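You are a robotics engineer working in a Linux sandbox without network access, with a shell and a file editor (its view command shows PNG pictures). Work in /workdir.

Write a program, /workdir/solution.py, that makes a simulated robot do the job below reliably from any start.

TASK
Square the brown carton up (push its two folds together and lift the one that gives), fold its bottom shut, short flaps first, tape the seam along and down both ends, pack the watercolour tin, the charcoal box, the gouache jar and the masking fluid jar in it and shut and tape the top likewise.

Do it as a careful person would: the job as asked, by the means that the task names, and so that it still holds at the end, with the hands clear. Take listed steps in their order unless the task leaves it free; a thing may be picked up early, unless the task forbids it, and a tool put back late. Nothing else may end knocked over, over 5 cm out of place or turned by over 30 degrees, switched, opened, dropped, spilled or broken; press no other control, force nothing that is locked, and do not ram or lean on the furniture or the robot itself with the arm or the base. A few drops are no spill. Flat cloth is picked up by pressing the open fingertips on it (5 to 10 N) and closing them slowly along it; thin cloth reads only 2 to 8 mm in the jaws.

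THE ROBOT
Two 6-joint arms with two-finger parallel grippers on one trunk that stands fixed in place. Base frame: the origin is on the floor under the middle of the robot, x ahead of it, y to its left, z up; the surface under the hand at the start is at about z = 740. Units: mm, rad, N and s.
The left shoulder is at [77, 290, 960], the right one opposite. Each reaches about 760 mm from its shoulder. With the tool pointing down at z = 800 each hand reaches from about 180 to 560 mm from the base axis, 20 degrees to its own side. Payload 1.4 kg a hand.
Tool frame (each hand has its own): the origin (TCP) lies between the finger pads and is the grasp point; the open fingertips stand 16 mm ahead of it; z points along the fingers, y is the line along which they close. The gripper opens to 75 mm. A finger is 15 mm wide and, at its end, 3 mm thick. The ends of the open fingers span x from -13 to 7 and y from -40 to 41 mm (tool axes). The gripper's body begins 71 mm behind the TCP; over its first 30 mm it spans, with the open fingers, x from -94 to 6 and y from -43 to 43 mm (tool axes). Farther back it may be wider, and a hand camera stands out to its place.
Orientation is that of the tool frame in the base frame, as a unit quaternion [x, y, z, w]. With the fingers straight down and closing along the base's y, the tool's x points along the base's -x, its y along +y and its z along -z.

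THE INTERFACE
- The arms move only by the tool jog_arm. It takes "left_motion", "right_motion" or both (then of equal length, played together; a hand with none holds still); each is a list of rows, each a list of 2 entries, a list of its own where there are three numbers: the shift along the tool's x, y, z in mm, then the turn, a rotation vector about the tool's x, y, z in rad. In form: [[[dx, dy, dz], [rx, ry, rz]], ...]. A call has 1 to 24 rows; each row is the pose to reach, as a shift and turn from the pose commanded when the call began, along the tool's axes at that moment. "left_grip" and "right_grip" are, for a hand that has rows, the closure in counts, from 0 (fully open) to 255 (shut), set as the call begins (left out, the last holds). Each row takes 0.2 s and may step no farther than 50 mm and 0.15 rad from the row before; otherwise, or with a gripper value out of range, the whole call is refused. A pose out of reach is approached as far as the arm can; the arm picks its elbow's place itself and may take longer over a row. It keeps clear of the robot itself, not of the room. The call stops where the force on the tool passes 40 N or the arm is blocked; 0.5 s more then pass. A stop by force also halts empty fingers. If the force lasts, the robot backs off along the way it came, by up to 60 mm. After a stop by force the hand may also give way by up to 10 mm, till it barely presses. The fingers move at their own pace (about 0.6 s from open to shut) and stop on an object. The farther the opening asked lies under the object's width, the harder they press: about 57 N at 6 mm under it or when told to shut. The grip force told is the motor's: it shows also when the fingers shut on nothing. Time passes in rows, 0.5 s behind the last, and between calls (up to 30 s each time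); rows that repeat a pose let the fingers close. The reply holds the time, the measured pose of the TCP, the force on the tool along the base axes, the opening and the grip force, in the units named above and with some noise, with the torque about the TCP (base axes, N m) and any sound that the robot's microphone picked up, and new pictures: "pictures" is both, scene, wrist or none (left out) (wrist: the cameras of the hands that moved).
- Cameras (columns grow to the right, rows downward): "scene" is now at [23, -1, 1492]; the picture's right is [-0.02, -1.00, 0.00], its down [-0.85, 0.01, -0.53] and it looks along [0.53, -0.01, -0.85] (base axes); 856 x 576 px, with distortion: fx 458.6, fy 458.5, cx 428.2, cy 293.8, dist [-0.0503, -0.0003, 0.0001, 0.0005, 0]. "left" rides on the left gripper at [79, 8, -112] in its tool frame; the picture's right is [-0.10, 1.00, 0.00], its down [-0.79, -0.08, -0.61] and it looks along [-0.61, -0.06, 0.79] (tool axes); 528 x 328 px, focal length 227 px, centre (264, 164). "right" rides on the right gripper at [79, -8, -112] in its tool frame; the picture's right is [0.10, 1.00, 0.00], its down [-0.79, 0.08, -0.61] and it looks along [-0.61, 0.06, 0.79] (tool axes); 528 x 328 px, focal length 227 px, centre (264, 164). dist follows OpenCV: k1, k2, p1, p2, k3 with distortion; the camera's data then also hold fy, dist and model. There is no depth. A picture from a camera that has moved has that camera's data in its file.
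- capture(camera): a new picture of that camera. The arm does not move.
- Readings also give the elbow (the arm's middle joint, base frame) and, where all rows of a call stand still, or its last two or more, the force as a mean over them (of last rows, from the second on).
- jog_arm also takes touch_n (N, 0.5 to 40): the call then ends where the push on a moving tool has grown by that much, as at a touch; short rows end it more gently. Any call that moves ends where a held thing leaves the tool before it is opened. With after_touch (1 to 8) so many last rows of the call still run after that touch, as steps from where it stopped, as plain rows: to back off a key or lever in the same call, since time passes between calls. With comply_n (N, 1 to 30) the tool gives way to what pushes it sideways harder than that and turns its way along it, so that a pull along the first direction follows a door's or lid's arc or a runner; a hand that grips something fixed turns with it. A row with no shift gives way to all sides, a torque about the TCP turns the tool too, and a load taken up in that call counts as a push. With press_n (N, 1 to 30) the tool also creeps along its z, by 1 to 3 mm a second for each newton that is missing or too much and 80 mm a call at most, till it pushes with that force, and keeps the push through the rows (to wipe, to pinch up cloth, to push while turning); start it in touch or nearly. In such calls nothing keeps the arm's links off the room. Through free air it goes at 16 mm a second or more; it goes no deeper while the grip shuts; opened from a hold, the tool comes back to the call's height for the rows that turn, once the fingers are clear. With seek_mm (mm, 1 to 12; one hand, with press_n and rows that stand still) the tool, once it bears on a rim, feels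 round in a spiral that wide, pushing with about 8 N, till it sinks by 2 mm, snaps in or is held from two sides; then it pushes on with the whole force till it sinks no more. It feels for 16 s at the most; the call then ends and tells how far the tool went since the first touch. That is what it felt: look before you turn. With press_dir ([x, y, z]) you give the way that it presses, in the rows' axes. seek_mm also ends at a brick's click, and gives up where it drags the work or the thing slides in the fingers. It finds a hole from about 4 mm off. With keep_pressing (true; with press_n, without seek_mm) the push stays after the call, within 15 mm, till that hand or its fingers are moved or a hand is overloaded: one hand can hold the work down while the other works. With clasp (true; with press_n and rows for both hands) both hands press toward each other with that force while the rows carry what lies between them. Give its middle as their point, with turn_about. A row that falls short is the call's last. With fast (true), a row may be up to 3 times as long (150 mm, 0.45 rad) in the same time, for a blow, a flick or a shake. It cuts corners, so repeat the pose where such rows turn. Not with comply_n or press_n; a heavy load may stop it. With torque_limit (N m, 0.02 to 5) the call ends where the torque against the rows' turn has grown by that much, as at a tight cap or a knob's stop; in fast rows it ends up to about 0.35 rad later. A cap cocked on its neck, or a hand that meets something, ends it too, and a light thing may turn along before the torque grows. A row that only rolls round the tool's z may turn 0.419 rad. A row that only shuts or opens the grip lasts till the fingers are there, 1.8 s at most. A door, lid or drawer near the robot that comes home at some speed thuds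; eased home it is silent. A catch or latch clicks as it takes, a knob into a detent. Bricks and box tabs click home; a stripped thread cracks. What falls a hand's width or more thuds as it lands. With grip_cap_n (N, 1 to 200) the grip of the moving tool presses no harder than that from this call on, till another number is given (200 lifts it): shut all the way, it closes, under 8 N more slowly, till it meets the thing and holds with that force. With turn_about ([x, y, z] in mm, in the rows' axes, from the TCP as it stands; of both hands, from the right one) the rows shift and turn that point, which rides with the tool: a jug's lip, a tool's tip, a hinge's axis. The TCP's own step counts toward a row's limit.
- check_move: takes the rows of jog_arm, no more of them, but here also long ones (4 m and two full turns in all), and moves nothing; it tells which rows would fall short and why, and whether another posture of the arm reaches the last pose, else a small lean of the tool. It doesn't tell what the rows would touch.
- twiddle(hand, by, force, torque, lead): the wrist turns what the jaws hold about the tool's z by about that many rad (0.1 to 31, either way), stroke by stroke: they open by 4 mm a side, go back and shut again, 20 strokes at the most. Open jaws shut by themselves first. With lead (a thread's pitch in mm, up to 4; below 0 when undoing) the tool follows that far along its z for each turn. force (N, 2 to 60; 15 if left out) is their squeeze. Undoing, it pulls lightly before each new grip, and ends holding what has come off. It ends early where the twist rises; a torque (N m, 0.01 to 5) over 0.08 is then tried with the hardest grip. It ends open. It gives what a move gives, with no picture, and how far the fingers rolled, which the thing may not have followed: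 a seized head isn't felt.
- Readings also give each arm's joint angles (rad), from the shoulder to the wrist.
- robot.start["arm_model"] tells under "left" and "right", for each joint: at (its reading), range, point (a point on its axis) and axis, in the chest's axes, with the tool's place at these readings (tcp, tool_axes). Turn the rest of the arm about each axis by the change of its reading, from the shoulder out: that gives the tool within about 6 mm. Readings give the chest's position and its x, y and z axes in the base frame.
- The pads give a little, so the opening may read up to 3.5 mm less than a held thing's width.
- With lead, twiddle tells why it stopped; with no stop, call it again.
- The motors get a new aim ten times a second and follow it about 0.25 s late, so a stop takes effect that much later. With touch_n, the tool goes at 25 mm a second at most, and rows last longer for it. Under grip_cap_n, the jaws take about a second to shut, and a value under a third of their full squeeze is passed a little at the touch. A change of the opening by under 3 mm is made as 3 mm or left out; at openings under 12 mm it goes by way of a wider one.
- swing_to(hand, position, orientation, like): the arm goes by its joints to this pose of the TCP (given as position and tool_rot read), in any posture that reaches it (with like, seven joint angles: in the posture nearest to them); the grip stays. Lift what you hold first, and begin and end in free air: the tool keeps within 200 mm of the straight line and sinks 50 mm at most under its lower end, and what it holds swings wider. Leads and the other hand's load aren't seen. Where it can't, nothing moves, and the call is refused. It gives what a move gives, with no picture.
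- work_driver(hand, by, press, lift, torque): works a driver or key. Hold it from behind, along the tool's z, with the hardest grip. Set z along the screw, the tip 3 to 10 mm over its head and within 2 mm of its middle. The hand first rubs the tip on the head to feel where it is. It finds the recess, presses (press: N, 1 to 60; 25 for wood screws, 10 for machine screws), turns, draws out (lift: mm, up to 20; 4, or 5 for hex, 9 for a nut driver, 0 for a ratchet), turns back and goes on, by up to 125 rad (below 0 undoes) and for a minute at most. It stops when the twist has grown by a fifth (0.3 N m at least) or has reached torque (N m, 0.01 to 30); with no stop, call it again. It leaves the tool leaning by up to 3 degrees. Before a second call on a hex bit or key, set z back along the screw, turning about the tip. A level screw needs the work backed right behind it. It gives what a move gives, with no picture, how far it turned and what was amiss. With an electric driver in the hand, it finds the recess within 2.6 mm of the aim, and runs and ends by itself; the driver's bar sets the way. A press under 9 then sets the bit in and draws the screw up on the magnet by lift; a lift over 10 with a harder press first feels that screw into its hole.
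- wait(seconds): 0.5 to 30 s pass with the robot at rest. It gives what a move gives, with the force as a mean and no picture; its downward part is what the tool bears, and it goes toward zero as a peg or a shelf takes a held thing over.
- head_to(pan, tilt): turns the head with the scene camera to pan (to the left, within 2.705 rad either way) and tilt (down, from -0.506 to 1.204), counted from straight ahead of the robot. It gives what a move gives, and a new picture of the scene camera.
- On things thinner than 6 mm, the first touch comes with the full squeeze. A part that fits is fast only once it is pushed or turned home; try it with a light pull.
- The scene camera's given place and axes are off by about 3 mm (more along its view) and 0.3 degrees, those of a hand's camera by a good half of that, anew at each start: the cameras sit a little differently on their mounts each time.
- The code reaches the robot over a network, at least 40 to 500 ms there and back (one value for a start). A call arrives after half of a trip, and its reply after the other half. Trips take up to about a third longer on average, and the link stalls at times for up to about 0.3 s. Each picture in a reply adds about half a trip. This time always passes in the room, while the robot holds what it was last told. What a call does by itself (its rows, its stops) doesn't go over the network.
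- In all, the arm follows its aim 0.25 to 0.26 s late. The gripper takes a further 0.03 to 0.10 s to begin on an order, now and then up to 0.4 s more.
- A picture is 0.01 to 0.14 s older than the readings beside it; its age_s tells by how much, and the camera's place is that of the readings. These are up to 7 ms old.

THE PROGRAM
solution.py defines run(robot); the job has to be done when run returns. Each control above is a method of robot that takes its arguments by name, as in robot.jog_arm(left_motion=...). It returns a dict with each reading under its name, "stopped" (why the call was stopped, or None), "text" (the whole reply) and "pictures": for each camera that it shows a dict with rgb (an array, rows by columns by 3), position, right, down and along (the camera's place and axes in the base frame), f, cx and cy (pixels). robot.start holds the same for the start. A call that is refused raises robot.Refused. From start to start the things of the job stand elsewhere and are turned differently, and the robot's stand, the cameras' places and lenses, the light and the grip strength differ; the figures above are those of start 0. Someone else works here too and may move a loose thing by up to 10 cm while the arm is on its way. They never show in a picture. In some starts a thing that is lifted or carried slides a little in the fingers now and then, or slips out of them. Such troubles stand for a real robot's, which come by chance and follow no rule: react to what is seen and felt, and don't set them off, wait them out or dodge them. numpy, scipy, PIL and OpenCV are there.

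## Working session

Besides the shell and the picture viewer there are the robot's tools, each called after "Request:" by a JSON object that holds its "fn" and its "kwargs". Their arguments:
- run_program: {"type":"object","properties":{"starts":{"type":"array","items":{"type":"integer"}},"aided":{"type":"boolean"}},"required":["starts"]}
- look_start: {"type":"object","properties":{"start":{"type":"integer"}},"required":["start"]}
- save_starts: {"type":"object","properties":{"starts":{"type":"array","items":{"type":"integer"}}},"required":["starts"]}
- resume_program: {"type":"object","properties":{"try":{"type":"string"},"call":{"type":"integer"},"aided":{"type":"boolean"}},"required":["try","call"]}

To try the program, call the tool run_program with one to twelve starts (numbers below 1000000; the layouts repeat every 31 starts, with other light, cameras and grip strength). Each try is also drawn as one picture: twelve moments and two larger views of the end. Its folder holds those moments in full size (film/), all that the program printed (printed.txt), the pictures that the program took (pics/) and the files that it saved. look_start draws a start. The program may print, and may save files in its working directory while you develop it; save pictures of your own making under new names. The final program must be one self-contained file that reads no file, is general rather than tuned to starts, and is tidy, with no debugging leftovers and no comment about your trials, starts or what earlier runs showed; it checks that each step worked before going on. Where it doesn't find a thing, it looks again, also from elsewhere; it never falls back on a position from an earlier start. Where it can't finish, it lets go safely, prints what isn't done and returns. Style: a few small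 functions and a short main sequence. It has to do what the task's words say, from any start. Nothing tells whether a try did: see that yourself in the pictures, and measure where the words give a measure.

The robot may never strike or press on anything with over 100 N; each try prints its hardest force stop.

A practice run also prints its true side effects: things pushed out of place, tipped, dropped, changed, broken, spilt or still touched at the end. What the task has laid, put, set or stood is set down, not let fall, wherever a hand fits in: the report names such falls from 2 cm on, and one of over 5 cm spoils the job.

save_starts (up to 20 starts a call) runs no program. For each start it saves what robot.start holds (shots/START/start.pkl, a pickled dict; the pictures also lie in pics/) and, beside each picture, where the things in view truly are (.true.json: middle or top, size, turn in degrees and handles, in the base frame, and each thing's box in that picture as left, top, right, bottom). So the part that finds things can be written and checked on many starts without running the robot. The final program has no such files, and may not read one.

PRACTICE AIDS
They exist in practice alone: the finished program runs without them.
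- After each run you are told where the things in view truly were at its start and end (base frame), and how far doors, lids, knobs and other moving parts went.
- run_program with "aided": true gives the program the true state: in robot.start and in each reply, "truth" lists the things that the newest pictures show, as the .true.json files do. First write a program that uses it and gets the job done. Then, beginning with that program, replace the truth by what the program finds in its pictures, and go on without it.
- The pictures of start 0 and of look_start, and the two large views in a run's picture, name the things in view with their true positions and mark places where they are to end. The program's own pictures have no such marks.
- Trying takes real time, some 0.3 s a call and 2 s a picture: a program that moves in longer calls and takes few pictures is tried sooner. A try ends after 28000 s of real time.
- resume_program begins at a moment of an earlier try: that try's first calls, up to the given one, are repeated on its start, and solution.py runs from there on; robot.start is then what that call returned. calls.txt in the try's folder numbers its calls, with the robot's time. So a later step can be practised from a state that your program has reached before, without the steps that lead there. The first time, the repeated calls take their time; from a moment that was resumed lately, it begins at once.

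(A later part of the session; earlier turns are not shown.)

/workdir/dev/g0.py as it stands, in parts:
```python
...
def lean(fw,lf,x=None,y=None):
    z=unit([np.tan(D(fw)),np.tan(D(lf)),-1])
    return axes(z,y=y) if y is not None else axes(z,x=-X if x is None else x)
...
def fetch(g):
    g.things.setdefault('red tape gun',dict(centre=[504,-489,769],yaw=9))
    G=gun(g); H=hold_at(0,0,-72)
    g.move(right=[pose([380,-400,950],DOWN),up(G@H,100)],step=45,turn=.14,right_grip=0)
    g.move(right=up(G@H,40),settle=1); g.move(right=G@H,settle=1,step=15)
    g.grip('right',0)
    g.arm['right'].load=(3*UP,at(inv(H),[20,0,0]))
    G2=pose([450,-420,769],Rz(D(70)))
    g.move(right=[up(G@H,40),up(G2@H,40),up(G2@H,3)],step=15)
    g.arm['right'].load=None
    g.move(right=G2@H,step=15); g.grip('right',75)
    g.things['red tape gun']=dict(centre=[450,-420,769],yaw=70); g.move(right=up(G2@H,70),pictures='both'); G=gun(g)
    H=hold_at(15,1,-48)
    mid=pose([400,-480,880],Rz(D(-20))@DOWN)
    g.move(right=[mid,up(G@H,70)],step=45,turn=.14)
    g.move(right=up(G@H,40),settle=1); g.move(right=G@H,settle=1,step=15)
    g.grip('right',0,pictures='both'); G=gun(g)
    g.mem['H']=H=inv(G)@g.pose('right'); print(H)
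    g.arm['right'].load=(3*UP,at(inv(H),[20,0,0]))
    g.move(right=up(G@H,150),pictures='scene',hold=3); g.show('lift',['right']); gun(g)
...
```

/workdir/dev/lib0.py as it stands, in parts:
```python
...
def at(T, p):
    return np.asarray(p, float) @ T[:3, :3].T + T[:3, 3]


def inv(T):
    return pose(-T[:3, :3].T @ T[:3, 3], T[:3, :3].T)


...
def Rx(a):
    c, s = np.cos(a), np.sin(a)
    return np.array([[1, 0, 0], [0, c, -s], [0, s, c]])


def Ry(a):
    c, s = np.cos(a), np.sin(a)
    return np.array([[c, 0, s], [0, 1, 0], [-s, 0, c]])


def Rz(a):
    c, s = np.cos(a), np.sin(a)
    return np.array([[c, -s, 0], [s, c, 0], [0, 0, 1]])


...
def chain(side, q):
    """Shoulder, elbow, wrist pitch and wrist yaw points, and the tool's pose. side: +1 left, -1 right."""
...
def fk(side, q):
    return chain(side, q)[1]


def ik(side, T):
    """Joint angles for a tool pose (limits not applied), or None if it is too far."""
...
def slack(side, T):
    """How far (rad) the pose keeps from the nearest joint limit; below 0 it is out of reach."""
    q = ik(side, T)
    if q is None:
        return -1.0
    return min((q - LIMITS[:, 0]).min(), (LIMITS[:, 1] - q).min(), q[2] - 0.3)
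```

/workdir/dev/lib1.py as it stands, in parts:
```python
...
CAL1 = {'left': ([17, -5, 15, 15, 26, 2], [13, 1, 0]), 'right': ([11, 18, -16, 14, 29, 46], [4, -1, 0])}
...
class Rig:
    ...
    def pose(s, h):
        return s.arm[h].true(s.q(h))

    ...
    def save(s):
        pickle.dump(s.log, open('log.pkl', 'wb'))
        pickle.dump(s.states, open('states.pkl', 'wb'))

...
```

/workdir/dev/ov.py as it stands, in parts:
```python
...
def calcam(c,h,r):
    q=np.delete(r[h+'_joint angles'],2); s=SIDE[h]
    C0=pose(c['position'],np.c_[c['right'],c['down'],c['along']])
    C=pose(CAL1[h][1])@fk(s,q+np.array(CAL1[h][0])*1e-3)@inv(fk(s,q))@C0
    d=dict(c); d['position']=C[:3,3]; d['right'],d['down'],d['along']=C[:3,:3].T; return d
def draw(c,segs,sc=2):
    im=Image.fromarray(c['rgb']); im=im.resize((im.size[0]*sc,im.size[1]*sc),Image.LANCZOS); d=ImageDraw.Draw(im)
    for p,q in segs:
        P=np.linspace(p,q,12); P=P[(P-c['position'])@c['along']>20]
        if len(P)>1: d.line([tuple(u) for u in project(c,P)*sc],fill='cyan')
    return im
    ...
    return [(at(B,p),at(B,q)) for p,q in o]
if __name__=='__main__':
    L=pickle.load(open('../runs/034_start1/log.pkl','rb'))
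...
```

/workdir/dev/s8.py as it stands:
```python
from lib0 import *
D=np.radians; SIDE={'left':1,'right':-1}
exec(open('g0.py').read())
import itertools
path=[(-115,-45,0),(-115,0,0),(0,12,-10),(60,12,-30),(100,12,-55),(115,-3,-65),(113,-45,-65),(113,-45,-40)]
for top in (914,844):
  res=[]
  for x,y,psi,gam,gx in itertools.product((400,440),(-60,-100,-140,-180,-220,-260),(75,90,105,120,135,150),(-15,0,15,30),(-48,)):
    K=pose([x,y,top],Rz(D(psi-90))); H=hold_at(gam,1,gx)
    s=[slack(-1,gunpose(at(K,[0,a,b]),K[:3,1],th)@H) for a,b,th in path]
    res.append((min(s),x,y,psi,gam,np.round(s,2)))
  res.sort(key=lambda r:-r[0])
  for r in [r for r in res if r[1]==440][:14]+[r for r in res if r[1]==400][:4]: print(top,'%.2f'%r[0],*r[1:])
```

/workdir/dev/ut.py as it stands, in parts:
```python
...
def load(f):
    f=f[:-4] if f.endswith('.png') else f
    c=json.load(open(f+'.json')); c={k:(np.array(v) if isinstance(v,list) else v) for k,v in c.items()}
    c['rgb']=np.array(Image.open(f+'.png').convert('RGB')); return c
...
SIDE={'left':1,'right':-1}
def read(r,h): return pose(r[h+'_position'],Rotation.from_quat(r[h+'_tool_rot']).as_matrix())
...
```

```bash
cd /workdir/dev
cat > geo.py <<'E'
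from ut import *
import itertools
def box(x,y,z): return np.array(list(itertools.product(x,y,z)),float)
def hand(side,w):
    P=[]
    for s in (1,-1):
        P.append(np.r_[box((-13,7),(s*w/2,s*(w/2+3)),(16,)),box((-60,7),(s*w/2,s*(w/2+25)),(-58,-70))])
    P.append(box((-94,6),(-43,43),(-71,-85)))
    a=np.arange(8)*np.pi/4
    P.append(np.array([(-44+30*np.cos(t),30*np.sin(t),z) for t in a for z in (-85,-166)]))
    P.append(box((76,104),(side*8-14,side*8+14),(-106,-134)))
    return P
def edges(P):
    from scipy.spatial import ConvexHull
    H=ConvexHull(P); E={}
    for s,e in zip(H.simplices,H.equations):
        for i in range(3): E.setdefault(tuple(sorted((s[i],s[i-1]))),[]).append(e)
    return [(P[i],P[j]) for (i,j),e in E.items() if np.abs(e[0]-e[1]).max()>1e-3]
if __name__=='__main__':
    from ov import *
    def true(h,r):
        q=np.delete(r[h+'_joint angles'],2); return pose(CAL1[h][1])@fk(SIDE[h],q+np.array(CAL1[h][0])*1e-3)
    ims=[]
    for run,k,crop in (('037',1,(300,130,700,400)),('039',-1,(300,130,700,400)),('036',0,(300,130,700,400)),('041',0,(280,100,680,370))):
        L=pickle.load(open(f'../runs/{run}_start1/log.pkl','rb'))
        rs=[e[2] for e in L if e[1].get('pictures') in('both','scene') or e[1].get('camera')=='scene']; fs=sorted(glob.glob(f'../runs/{run}_start1/pics/*scene.png'))[-len(rs):]
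        r=rs[k]; c=load(fs[k]); S=[]
        for h in SIDE:
            T=true(h,r)
            for P in hand(SIDE[h],r[h+'_width']): S+=[(at(T,p),at(T,q)) for p,q in edges(P)]
        ims.append(draw(c,S,2).crop(tuple(2*v for v in crop)))
    W=Image.new('RGB',(1600,1080))
    for i,im in enumerate(ims): W.paste(im,(i%2*800,i//2*540))
    W.save('a.png')
E
rm -f *.png; python3 geo.py
```

```text
(no output)
```

View /workdir/dev/a.png

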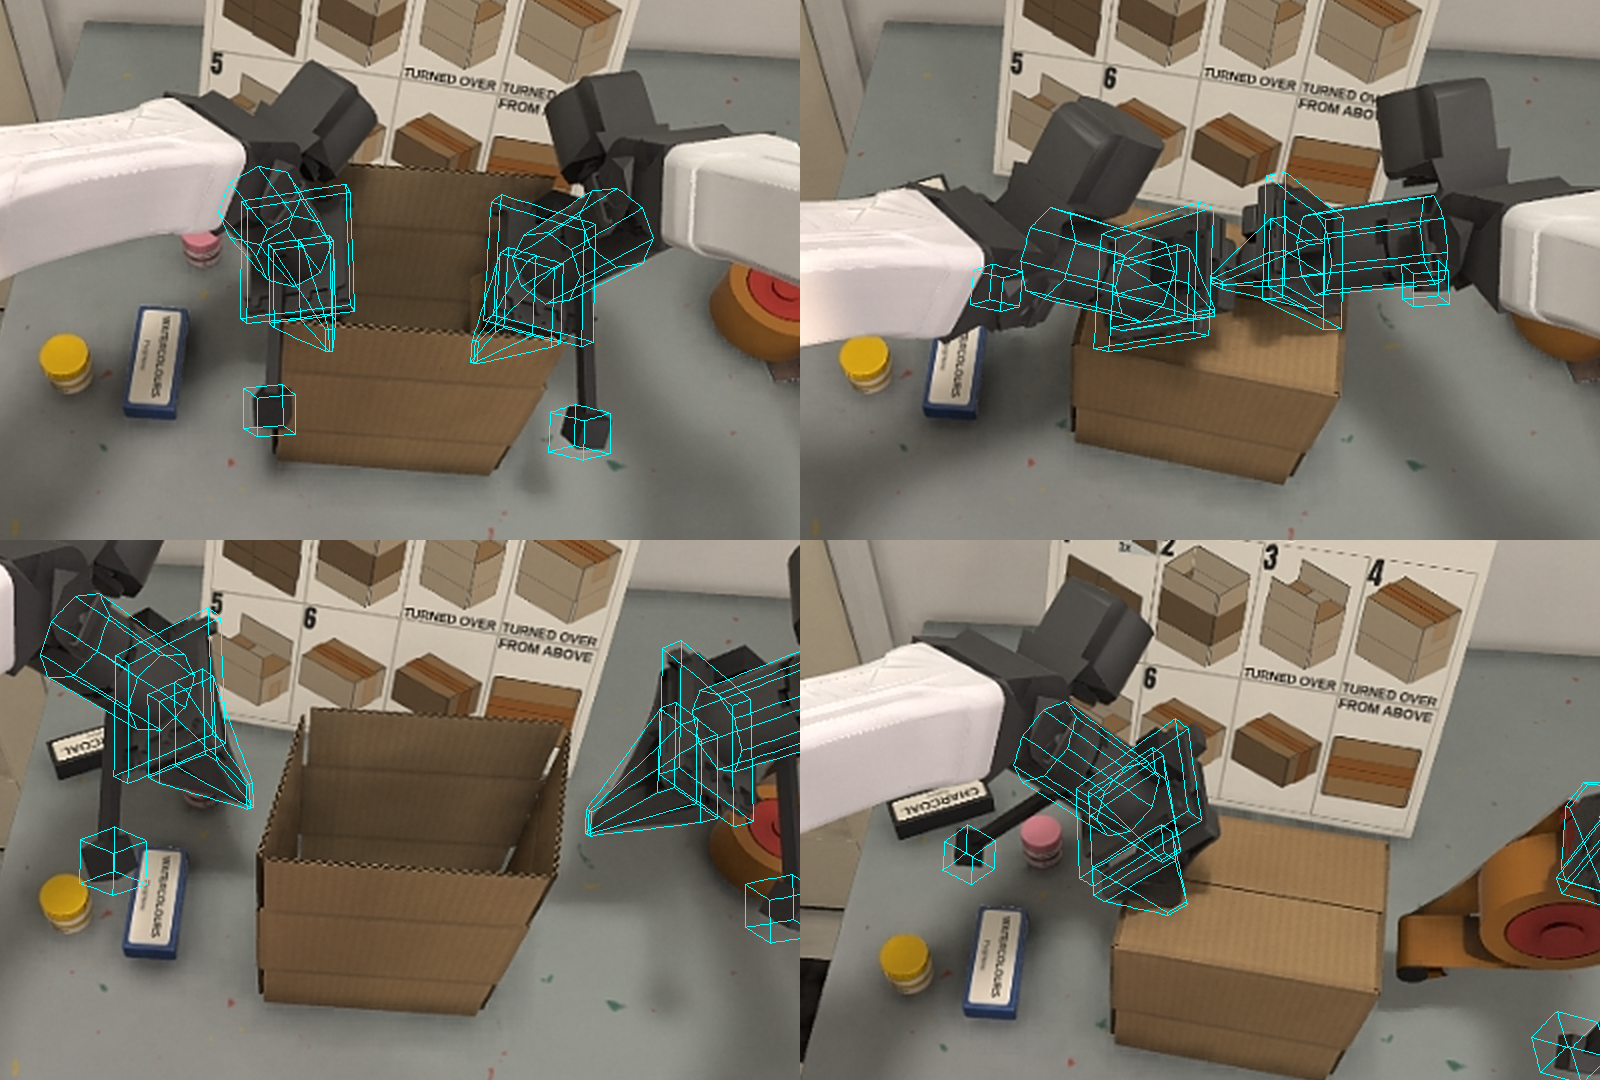

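```bash
cd /workdir/dev; cat > col.py <<'E'
# design-time collision checker
from ut import *
import itertools
from scipy.spatial import cKDTree, ConvexHull
from functools import lru_cache
def box(x,y,z): return np.array(list(itertools.product(x,y,z)),float)
def fill(P,d=7):
    H=ConvexHull(P); o=[]
    for s in H.simplices:
        a,b,c=P[s]; n=int(max(np.linalg.norm(a-b),np.linalg.norm(a-c),np.linalg.norm(b-c))/d)+1
        o+=[a+(b-a)*i/n+(c-a)*j/n for i in range(n+1) for j in range(n+1-i)]
    o=np.array(o); return o[np.unique(np.round(o/4),axis=0,return_index=True)[1]]
@lru_cache(None)
def hand(side,w):
    P=[]
    for s in (1,-1):
        P.append(np.r_[box((-13,7),(s*w/2,s*(w/2+3)),(16,)),box((-62,7),(s*w/2,s*(w/2+25)),(-58,))])
        P.append(box((-85,7),(s*w/2,s*(w/2+25)),(-60,-71)))
    P.append(box((-94,6),(-43,43),(-71,-88)))
    a=np.arange(8)*np.pi/4
    P.append(np.array([(-44+32*np.cos(t),32*np.sin(t),z) for t in a for z in (-85,-190)]))
    P.append(box((77,103),(side*8-13,side*8+13),(-107,-133)))
    P.append(np.r_[box((-20,),(-5,5),(-100,-110)),box((85,),(side*8-5,side*8+5),(-115,-125))])
    return np.vstack([fill(p) for p in P])
def balls(side,T):
    q=ik(side,T); p,_=chain(side,q); R=Rz(-side*q[0])@Ry(q[1]+q[2]-np.pi/2+q[3]); L=np.linspace
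    return np.vstack([L(p[0],p[1],10),L(p[1],p[2],10),L(p[2],p[3],4),L(p[3],p[3]+R@[0,0,70],4)])
def between(TL,TR,wl=0,wr=0,extra=None):
    A,B=at(TL,hand(1,wl)),at(TR,hand(-1,wr))
    if extra is not None: B=np.vstack([B,extra])
    a,b=balls(1,TL),balls(-1,TR); tA,tB=cKDTree(A),cKDTree(B)
    return min(tA.query(B)[0].min(),tA.query(b)[0].min()-38,tB.query(a)[0].min()-38,cKDTree(a).query(b)[0].min()-76)
def dbox(P,F,lo,hi):
    p=at(inv(F),P); d=np.maximum(np.array(lo)-p,p-np.array(hi))
    return np.linalg.norm(np.maximum(d,0),axis=1)+np.minimum(d.max(1),0)
def panels(K,short=(0,0),long=(0,0)):
    # K: rim centre (short hinge height), x across, y along
    o={}
    for s,a in zip((1,-1),short):
        o['wallS%d'%s]=(K,(-73,s*101-2,-168),(73,s*101+2,0)); o['flapS%d'%s]=(K@pose([0,s*101,0],Rx(s*np.radians(a))),(-69,-2,0),(69,2,70))
    for s,a in zip((1,-1),long):
        o['wallL%d'%s]=(K,(s*71-2,-103,-168),(s*71+2,103,4)); o['flapL%d'%s]=(K@pose([s*71,0,4],Ry(-s*np.radians(a))),(-2,-100,0),(2,100,71))
    return o
def clear(side,T,w,pan,skip=0):
    P=hand(side,w); P=at(T,P[P[:,2]<16-skip]); return {k:round(float(dbox(P,*v).min())) for k,v in pan.items()}
@lru_cache(None)
def guncloud():
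    a=np.arange(16)*np.pi/8; cyl=lambda x,y,r,z: np.array([(x+r*np.cos(t),y+r*np.sin(t),h) for t in a for h in z])
    return np.vstack([fill(cyl(36,7.5,55,(-29,27))),fill(cyl(141.5,-50.5,12,(-29,29))),fill(box((-153,-30),(-28,-6),(-17,17))),fill(box((60,130),(-55,-20),(-29,25)))])
E
cat > s9.py <<'E'
from col import *
D=np.radians
exec(open('g0.py').read())
def tip(p, R): return pose(p - 16 * R[:, 2], R)
def S(K,sd,i,z,fw,tl,x0=8): return K@tip(np.array([x0,sd*(101-i),z]),lean(fw,-sd*tl,x=sd*Y))
for yaw in (10,20,30):
  for x,y in ((445,-110),(410,-110)):
    K=pose([x,y,908],Rz(D(yaw))); print('yaw',yaw,x,y)
    for i,z,fw,tl,an in ((-22,55,30,45,0),(22,50,25,40,30),(55,6,15,32,90),(36,-45,15,22,143)):
        TL,TR=S(K,1,i,z,max(fw-yaw,0),tl),S(K,-1,i,z,fw,tl); sl=slack(1,TL),slack(-1,TR)
        pan=panels(K,(an,an))
        print('  short',an,np.round(sl,2),min(sl)>-1 and (round(between(TL,TR)),[{k:v for k,v in clear(s,T,0,pan,20).items() if v<15} for s,T in ((1,TL),(-1,TR))]))
E
python3 s9.py
```

```text
yaw 10 445 -110
  short 0 [1.17 0.16] (222, [{}, {}])
  short 30 [0.99 0.37] (118, [{}, {}])
  short 90 [0.73 0.54] (23, [{}, {'flapL-1': 14}])
  short 143 [0.68 0.57] (19, [{'wallS1': 7, 'flapS1': -2}, {'wallS-1': 6, 'flapS-1': -2, 'flapL-1': 2}])
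yaw 10 410 -110
  short 0 [1.09 0.15] (222, [{}, {}])
  short 30 [1.04 0.38] (118, [{}, {}])
  short 90 [0.82 0.57] (23, [{}, {'flapL-1': 14}])
  short 143 [0.77 0.6 ] (19, [{'wallS1': 7, 'flapS1': -2}, {'wallS-1': 6, 'flapS-1': -2, 'flapL-1': 2}])
yaw 20 445 -110
  short 0 [ 1.13 -0.1 ] (224, [{}, {}])
  short 30 [0.94 0.13] (120, [{}, {}])
  short 90 [0.74 0.32] (23, [{}, {'flapL-1': 14}])
  short 143 [0.66 0.37] (20, [{'wallS1': 8, 'flapS1': -2}, {'wallS-1': 6, 'flapS-1': -2, 'flapL-1': 2}])
yaw 20 410 -110
  short 0 [ 1.1  -0.11] (224, [{}, {}])
  short 30 [0.99 0.14] (120, [{}, {}])
  short 90 [0.83 0.35] (23, [{}, {'flapL-1': 14}])
  short 143 [0.75 0.4 ] (20, [{'wallS1': 8, 'flapS1': -2}, {'wallS-1': 6, 'flapS-1': -2, 'flapL-1': 2}])
yaw 30 445 -110
  short 0 [ 1.13 -0.34] (226, [{}, {}])
  short 30 [ 0.97 -0.11] (120, [{}, {}])
  short 90 [0.82 0.11] (23, [{}, {'flapL-1': 14}])
  short 143 [0.72 0.17] (20, [{'wallS1': 8, 'flapS1': -2}, {'wallS-1': 6, 'flapS-1': -2, 'flapL-1': 2}])
yaw 30 410 -110
  short 0 [ 1.09 -0.35] (226, [{}, {}])
  short 30 [ 1.01 -0.1 ] (120, [{}, {}])
  short 90 [0.89 0.13] (23, [{}, {'flapL-1': 14}])
  short 143 [0.8 0.2] (20, [{'wallS1': 8, 'flapS1': -2}, {'wallS-1': 6, 'flapS-1': -2, 'flapL-1': 2}])
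```

```bash
cd /workdir; ls dev; ls runs | tail -5
```

```text
a.png
b.sh
cal.py
cal2.py
col.py
dry.py
e1.py
e10.py
e11.py
e12.py
e13.py
e14.py
e15.py
e16.py
e17.py
e18.py
e19.py
e2.py
e20.py
e3.py
e4.py
e5.py
e6.py
e7.py
e8.py
e9.py
g0.py
geo.py
k0.py
lib0.py
lib1.py
ov.py
s1.py
s2.py
s3.py
s4.py
s5.py
s6.py
s7.py
s8.py
s9.py
sheet.py
t1.py
t2.py
t3.py
tab.py
ut.py
x.py
037_start1
038_start1
039_start1
040_start1
041_start1
```

```bash
cd /workdir/dev; cat lib0.py lib1.py; cat g0.py; cat b.sh
```

```text
import numpy as np
import cv2
from scipy.spatial.transform import Rotation

TABLE = 740.0
UP = np.array([0.0, 0.0, 1.0])
LIMITS = np.array([[-2.583, 3.019], [-1.535, 2.059], [0.035, 3.054], [-1.535, 1.535], [0.035, 3.106], [-2.059, 2.059]])


def unit(v):
    v = np.asarray(v, float)
    return v / np.linalg.norm(v)


def rot(axis, angle):
    return Rotation.from_rotvec(unit(axis) * angle).as_matrix()


def rotvec(R):
    return Rotation.from_matrix(R).as_rotvec()


def pose(p=(0, 0, 0), R=None):
    T = np.eye(4)
    T[:3, 3] = p
    if R is not None:
        T[:3, :3] = R
    return T


def axes(z, x=None, y=None):
    """Rotation with the given z axis and its x (or y) axis as near as can be to the given one."""
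    z = unit(z)
    x = np.cross(y, z) if x is None else np.asarray(x, float)
    x = unit(x - z * (x @ z))
    return np.column_stack([x, np.cross(z, x), z])


def at(T, p):
    return np.asarray(p, float) @ T[:3, :3].T + T[:3, 3]


def inv(T):
    return pose(-T[:3, :3].T @ T[:3, 3], T[:3, :3].T)


def blend(A, B, s):
    R = A[:3, :3] @ Rotation.from_rotvec(s * rotvec(A[:3, :3].T @ B[:3, :3])).as_matrix()
    return pose(A[:3, 3] + s * (B[:3, 3] - A[:3, 3]), R)


def Rx(a):
    c, s = np.cos(a), np.sin(a)
    return np.array([[1, 0, 0], [0, c, -s], [0, s, c]])


def Ry(a):
    c, s = np.cos(a), np.sin(a)
    return np.array([[c, 0, s], [0, 1, 0], [-s, 0, c]])


def Rz(a):
    c, s = np.cos(a), np.sin(a)
    return np.array([[c, -s, 0], [s, c, 0], [0, 0, 1]])


TOOL0 = np.array([[0.0, 0, 1], [0, 1, 0], [-1, 0, 0]])


def chain(side, q):
    """Shoulder, elbow, wrist pitch and wrist yaw points, and the tool's pose. side: +1 left, -1 right."""
    R = Rz(-side * q[0])
    p0 = np.array([60, 300 * side, 960.0]) + R @ [20, 0, 0]
    p1 = p0 + R @ Ry(q[1]) @ [0, 0, 264]
    p2 = p1 + R @ Ry(q[1] + q[2] - np.pi / 2) @ [245, 0, 60]
    R = R @ Ry(q[1] + q[2] - np.pi / 2 + q[3])
    p3 = p2 + R @ [74, 0, 0]
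    R = R @ Rz(side * (q[4] - np.pi / 2)) @ Rx(-side * q[5]) @ TOOL0
    return np.array([p0, p1, p2, p3]), pose(p3 + R @ [44, 0, 166.3], R)


def fk(side, q):
    return chain(side, q)[1]


def ik(side, T):
    """Joint angles for a tool pose (limits not applied), or None if it is too far."""
    w = at(T, [-44, 0, -166.3]) - [60, 300 * side, 960]
    yaw = np.arctan2(w[1], w[0])
    M = Rz(-yaw) @ T[:3, :3] @ TOOL0.T
    side_turn = np.arcsin(np.clip(M[1, 0], -1, 1))
    pitch = np.arctan2(-M[2, 0], M[0, 0])
    N = (Ry(pitch) @ Rz(side_turn)).T @ M
    roll = np.arctan2(N[2, 1], N[1, 1])
    r, h = np.hypot(w[0], w[1]) - 20 - 74 * np.cos(pitch), w[2] + 74 * np.sin(pitch)
    fore = np.hypot(245, 60)
    c = (r * r + h * h - 264 ** 2 - fore ** 2) / (2 * 264 * fore)
    if abs(c) > 1:
        return None
    bend = np.arccos(c)
    q1 = np.arctan2(r, h) - np.arctan2(fore * np.sin(bend), 264 + fore * c)
    q2 = bend + np.arctan2(60, 245)
    return np.array([-side * yaw, q1, q2, pitch - q1 - q2 + np.pi / 2, np.pi / 2 + side * side_turn, -side * roll])


def slack(side, T):
    """How far (rad) the pose keeps from the nearest joint limit; below 0 it is out of reach."""
    q = ik(side, T)
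    if q is None:
        return -1.0
    return min((q - LIMITS[:, 0]).min(), (LIMITS[:, 1] - q).min(), q[2] - 0.3)

import pickle, os
np.set_printoptions(precision=1, suppress=True, linewidth=200)
SIDE = {'left': 1, 'right': -1}
CAM = {'left': pose([79, 7.6, -111.8], np.array([[-.098, .995, 0], [-.787, -.078, -.612], [-.609, -.06, .791]]).T),
       'right': pose([79, -7.6, -111.8], np.array([[.098, .995, 0], [-.787, .078, -.612], [-.609, .06, .791]]).T)}
DOWN = axes([0, 0, -1], [-1, 0, 0])
STIFF = np.array([80, 80, 80, 10, 10, 10.0])
RUB = np.array([5, 20, 14, 11, 9, 10]) * 1e-3
CAL1 = {'left': ([17, -5, 15, 15, 26, 2], [13, 1, 0]), 'right': ([11, 18, -16, 14, 29, 46], [4, -1, 0])}


def jacobian(side, q):
    T = fk(side, q)
    cols = []
    for d in np.eye(6) * 1e-5:
        U = fk(side, q + d)
        cols.append(np.r_[(U[:3, 3] - T[:3, 3]) / 1000, rotvec(U[:3, :3] @ T[:3, :3].T)] / 1e-5)
    return np.array(cols).T


class Arm:
    def __init__(s, h):
        s.h, s.side = h, SIDE[h]
        s.off, s.shift = np.array(CAL1[h][0]) * 1e-3, np.array(CAL1[h][1], float)
        s.sense, s.bias, s.load = np.zeros(6), np.zeros(6), None

    def true(s, q):
        return pose(s.shift) @ fk(s.side, q + s.off)

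    def solve(s, T):
        U = pose(-s.shift) @ T
        if slack(s.side, U) < 0:
            raise RuntimeError(f'{s.h} out of reach {T[:3,3]} {ik(s.side,U)}')
        return ik(s.side, U) - s.off

    def sag(s, q):
        W = np.zeros(6)
        R = fk(s.side, q)[:3, :3]
        for l in (s.load, getattr(s, 'push', None)):
            if l is not None:
                W += np.r_[l[0], np.cross(R @ l[1] / 1000, l[0])]
        return jacobian(s.side, q).T @ W / STIFF if W.any() else 0

    def aim(s, T):
        q = s.solve(T)
        s.sense = np.clip(s.sense + (q - s.want) / 0.003, -1, 1)
        s.bias = s.bias * np.exp(-np.abs(q - s.want) / 0.15)
        s.want, s.goal = q, T
        return fk(s.side, np.clip(q + s.bias + RUB * s.sense + s.sag(q), LIMITS[:, 0] + .004, LIMITS[:, 1] - .004))


class Rig:
    def __init__(s, robot):
        s.robot = robot
        s.r = robot.start
        s.log = []
        s.arm = {h: Arm(h) for h in SIDE}
        s.n = 0
        s.things, s.mem, s.states = {}, {}, {}
        s.note(s.r)
        for h in SIDE:
            s.sync(h)

    def note(s, r):
        s.things.update(s.truth(r))

    def q(s, h):
        return np.delete(s.r[h + '_joint angles'], 2)

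    def read(s, h):
        return pose(s.r[h + '_position'], Rotation.from_quat(s.r[h + '_tool_rot']).as_matrix())

    def pose(s, h):
        return s.arm[h].true(s.q(h))

    def goal(s, h):
        return s.arm[h].goal

    def sync(s, h):
        a = s.arm[h]
        a.cmd, a.want, a.goal, a.sense, a.bias = s.read(h), s.q(h), s.pose(h), np.zeros(6), np.zeros(6)

    def call(s, name, **kw):
        r = getattr(s.robot, name)(**kw)
        s.r = {**s.r, **r} if name == 'capture' else r
        s.n += 1
        s.note(r)
        s.log.append((name, kw, {k: v for k, v in s.r.items() if k != 'pictures'}, {h: s.arm[h].cmd.copy() for h in SIDE}))
        s.states[s.n] = pickle.dumps(dict(n=s.n, things=s.things, mem=s.mem, arms={h: dict(vars(a)) for h, a in s.arm.items()}))
        return s.r

    def save(s):
        pickle.dump(s.log, open('log.pkl', 'wb'))
        pickle.dump(s.states, open('states.pkl', 'wb'))

    def restore(s, st):
        s.n, s.things, s.mem = st['n'], st['things'], st['mem']
        for h in SIDE:
            vars(s.arm[h]).update(st['arms'][h])

    def swing(s, h, T):
        a = s.arm[h]
        a.cmd = T = a.aim(T)
        return s.call('swing_to', hand=h, position=T[:3, 3].tolist(), orientation=Rotation.from_matrix(T[:3, :3]).as_quat().tolist())

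    def send(s, rows, **kw):
        """rows: commanded poses for each hand."""
        for h in rows:
            rows[h] = [s.arm[h].cmd] + rows[h]
        out = {h: [] for h in rows}
        for i in range(len(rows[h]) - 1):
            k = max(max(np.linalg.norm(w[i + 1][:3, 3] - w[i][:3, 3]) / 49, np.linalg.norm(rotvec(w[i][:3, :3].T @ w[i + 1][:3, :3])) / 0.148) for w in rows.values())
            k = max(1, int(np.ceil(k)))
            for h, w in rows.items():
                out[h] += [blend(w[i], w[i + 1], j / k) for j in range(1, k + 1)]
        total = len(out[h])
        pics = kw.pop('pictures', None)
        for a in range(0, total, 24):
            args = dict(kw)
            if pics and a + 24 >= total:
                args['pictures'] = pics
            for h in rows:
                rel = [inv(s.arm[h].cmd) @ T for T in out[h][a:a + 24]]
                args[h + '_motion'] = [[T[:3, 3].tolist(), rotvec(T[:3, :3]).tolist()] for T in rel]
                s.arm[h].cmd = out[h][a:a + 24][-1]
            s.call('jog_arm', **args)
            for k in s.r:
                if 'out of reach' in k or 'short' in k:
                    raise RuntimeError(f'SHORT {s.n} {k} {s.r[k]}')
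            if s.r['stopped']:
                print('STOPPED', s.n, s.r['stopped'])
                for h in rows:
                    s.sync(h)
                s.states[s.n] = pickle.dumps(dict(n=s.n, things=s.things, mem=s.mem, arms={h: dict(vars(a)) for h, a in s.arm.items()}))
                break
        return s.r

    def move(s, left=None, right=None, step=25, turn=0.09, hold=1, settle=0, **kw):
        way = {h: [s.goal(h)] + (list(p) if isinstance(p, list) else [p]) for h, p in (('left', left), ('right', right)) if p is not None}
        n = max(len(w) for w in way.values())
        for w in way.values():
            w += [w[-1]] * (n - len(w))
        rows = {h: [] for h in way}
        for i in range(n - 1):
            k = max(max(np.linalg.norm(w[i + 1][:3, 3] - w[i][:3, 3]) / step, np.linalg.norm(rotvec(w[i][:3, :3].T @ w[i + 1][:3, :3])) / turn) for w in way.values())
            k = max(1, int(np.ceil(k - 1e-6)))
            for h, w in way.items():
                rows[h] += [s.arm[h].aim(blend(w[i], w[i + 1], j / k)) for j in range(1, k + 1)]
        for h in way:
            rows[h] += [rows[h][-1]] * hold
        pics = kw.pop('pictures', None) if settle or kw.get('pictures') is None else None
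        s.send(rows, **kw)
        for i in range(settle):
            s.settle(way, **({'pictures': pics} if pics and i == settle - 1 else {}))
        return s.r

    def travel(s, left=None, right=None, **kw):
        way = {}
        for h, p in (('left', left), ('right', right)):
            if p is not None:
                a = s.arm[h]
                qs = [a.want] + [a.solve(T) for T in (p if isinstance(p, list) else [p])]
                way[h] = [a.true(u + (v - u) * t) for u, v in zip(qs, qs[1:]) for t in np.linspace(0, 1, 9)[1:]]
        return s.move(**way, **{'step': 48, 'turn': .145, **kw})

    def settle(s, hands, **kw):
        rows = {}
        for h in hands:
            a = s.arm[h]
            e = a.want - s.q(h)
            big = np.abs(e) > np.array([2, 2, 2, 4, 4, 6]) * 1e-3
            a.sense = np.where(big, np.sign(e), a.sense)
            a.bias = a.bias + e * big
            rows[h] = [a.aim(a.goal)] * 2
        s.send(rows, **kw)

    def grip(s, h, width, **kw):
        return s.move(**{h: s.goal(h), h + '_grip': int(round(255 * (1 - width / 75)))}, hold=3, **kw)

    def show(s, tag='', hands=SIDE):
        o = f'{tag} #{s.n}'
        for h in hands:
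            T, G = s.pose(h), s.goal(h)
            I = lambda v: ','.join('%d' % round(x) for x in v)
            o += f" | {h[0]} p {I(T[:3,3])} off {I(T[:3,3]-G[:3,3])} deg {I(np.degrees(rotvec(T[:3,:3]@G[:3,:3].T)))} F {I(s.r[h+'_contact_force'])} w {s.r[h+'_width']}"
        print(o)

    def truth(s, r=None):
        return {t['name'].replace('brown carton ', ''): t for t in (r or s.r).get('truth', [])}

    def angles(s):
        print('   ', ' '.join(''.join(w[0] if w != 'bottom' else '_' for w in k.split())+':%d'%t['now'] for k, t in sorted(s.truth().items()) if 'now' in t), s.truth().get('inside',{}).get('top'), s.truth().get('inside',{}).get('yaw'))


def tip(p, R):
    return pose(p - 16 * R[:, 2], R)


def D(x):
    return np.radians(x)


def run(robot):
    g = Rig(robot)
    if STATE:
        import base64
        g.restore(pickle.loads(base64.b64decode(STATE)))
    try:
        main(g)
    except RuntimeError as e:
        print('ERR', e)
    finally:
        g.save()

ROL=np.array([141.5,-50.5,0])
def hold_at(gam,flip,gx):
    g=D(gam)
    return pose([gx,-17,-4],axes([np.sin(g),0,-np.cos(g)],x=[1 if flip else -1,0,0]))
def gunpose(p,t,th):
    n=-UP; th=D(th)
    gx=np.cos(th)*n+np.sin(th)*t; gy=np.sin(th)*n-np.cos(th)*t
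    R=np.column_stack([gx,gy,np.cross(gx,gy)])
    return pose(p-R@ROL,R)
def up(T,d): return pose([0,0,d])@T
def gun(g):
    t=g.things['red tape gun']; print('   gun',t); return pose(t['centre'],Rz(D(t['yaw'])))
def look(p,eye,side):
    z=unit(np.array(p,float)-eye); x=unit(np.cross(z,UP))
    Ts=[pose(eye,np.column_stack([x,np.cross(z,x),z])@Rz(D(r)))@inv(CAM[side]) for r in (180,135,225,90,270)]
    return next((T for T in Ts if slack(SIDE[side],T)>.15),Ts[0])
X,Y=np.eye(3)[:2]
def claspers(C,d,gap=0,toe=23,off=(0,0)):
    # C: frame with y along the carton's long axis; d: pitch of the hands
    out={}
    for h,side in SIDE.items():
        dv=np.array([np.cos(D(d)),0,-np.sin(D(d))]); e=np.cross(dv,Y)
        R=axes(-side*np.cos(D(toe))*Y+np.sin(D(toe))*dv,x=-dv)
        out[h]=C@pose(off[0]*dv+off[1]*e+side*(101+gap)*Y-R@[7,0,16],R)
    return out
def squeeze(g,F,C):
    for h,side in SIDE.items(): g.arm[h].push=(-side*F*C[:3,1],np.array([7,0,16.]))
def parts(g):
    T=g.truth()
    print('    ',' '.join(''.join(w[0] if w != 'bottom' else '_' for w in k.split())+':%d'%t['now']+('(%d,%d,%d)'%tuple(t['centre']) if 'wall' in k else '') for k, t in sorted(T.items()) if 'now' in t), 'front',[T.get('brown carton',{}).get(k) for k in ('centre','yaw','tilt')])

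def cl(C,a,gap=0,off=(0,20),d0=(20,27),toe=25):
    out={}
    for (h,side),d in zip(SIDE.items(),d0):
        dv=np.array([np.cos(D(d)),0,-np.sin(D(d))])
        R=axes(-side*np.cos(D(toe))*Y+np.sin(D(toe))*dv,x=-dv)
        out[h]=C@pose(R=Ry(D(a)))@pose([off[0],side*(102+gap),off[1]]-R@[7,0,16],R)
    return out

def flaps(g):
    T=g.truth()
    print('    ',' '.join(''.join(w[0] if w != 'bottom' else '_' for w in k.split())+':%d'%t['now'] for k, t in sorted(T.items()) if 'now' in t and (abs(t['now'])>3 or 'bottom' in k) and k not in ('back wall','right wall')), [T.get('inside',{}).get(k) for k in ('top','yaw')],T.get('brown carton',{}).get('tilt'),[g.r[k] for k in g.r if 'sound' in k or 'hear' in k])
def lean(fw,lf,x=None,y=None):
    z=unit([np.tan(D(fw)),np.tan(D(lf)),-1])
    return axes(z,y=y) if y is not None else axes(z,x=-X if x is None else x)
def aimz(az,pit,x):
    return axes([np.cos(D(pit))*np.cos(D(az)),np.cos(D(pit))*np.sin(D(az)),-np.sin(D(pit))],x=x)
def fetch(g):
    g.things.setdefault('red tape gun',dict(centre=[504,-489,769],yaw=9))
    G=gun(g); H=hold_at(0,0,-72)
    g.move(right=[pose([380,-400,950],DOWN),up(G@H,100)],step=45,turn=.14,right_grip=0)
    g.move(right=up(G@H,40),settle=1); g.move(right=G@H,settle=1,step=15)
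    g.grip('right',0)
    g.arm['right'].load=(3*UP,at(inv(H),[20,0,0]))
    G2=pose([450,-420,769],Rz(D(70)))
    g.move(right=[up(G@H,40),up(G2@H,40),up(G2@H,3)],step=15)
    g.arm['right'].load=None
    g.move(right=G2@H,step=15); g.grip('right',75)
    g.things['red tape gun']=dict(centre=[450,-420,769],yaw=70); g.move(right=up(G2@H,70),pictures='both'); G=gun(g)
    H=hold_at(15,1,-48)
    mid=pose([400,-480,880],Rz(D(-20))@DOWN)
    g.move(right=[mid,up(G@H,70)],step=45,turn=.14)
    g.move(right=up(G@H,40),settle=1); g.move(right=G@H,settle=1,step=15)
    g.grip('right',0,pictures='both'); G=gun(g)
    g.mem['H']=H=inv(G)@g.pose('right'); print(H)
    g.arm['right'].load=(3*UP,at(inv(H),[20,0,0]))
    g.move(right=up(G@H,150),pictures='scene',hold=3); g.show('lift',['right']); gun(g)
class Tape:
    def __init__(s,g,K): s.g,s.K,s.H,s.t=g,K,g.mem['H'],K[:3,1]
    def P(s,y,z,th,x=0): return gunpose(at(s.K,[x,y,z]),s.t,th)@s.H
    def st(s,tag):
        g=s.g; G=inv(s.K)@g.pose('right')@inv(s.H); print(tag,g.n,'roller',at(G,ROL).round(),'th %d'%np.degrees(np.arctan2(G[1,0],-G[2,0])),'F',g.r['right_contact_force'],'FL',g.r['left_contact_force'],end=''); flaps(g)
    def push(s,y,z): s.g.arm['right'].push=(y*s.t+z*UP,at(inv(s.H),ROL))
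#!/bin/bash
# b.sh exp.py [runnumber call]
cd /workdir; cat dev/lib0.py dev/lib1.py "$1" > solution.py
if [ -n "$2" ]; then python3 -c "
import pickle,base64,glob
d=glob.glob('runs/$2_*')[0]; print(d)
open('solution.py','a').write('STATE = %r\n'%base64.b64encode(pickle.load(open(d+'/states.pkl','rb'))[$3]).decode())"; else echo "STATE = None" >> solution.py; fi
python3 -c "import ast;ast.parse(open('solution.py').read())"
```

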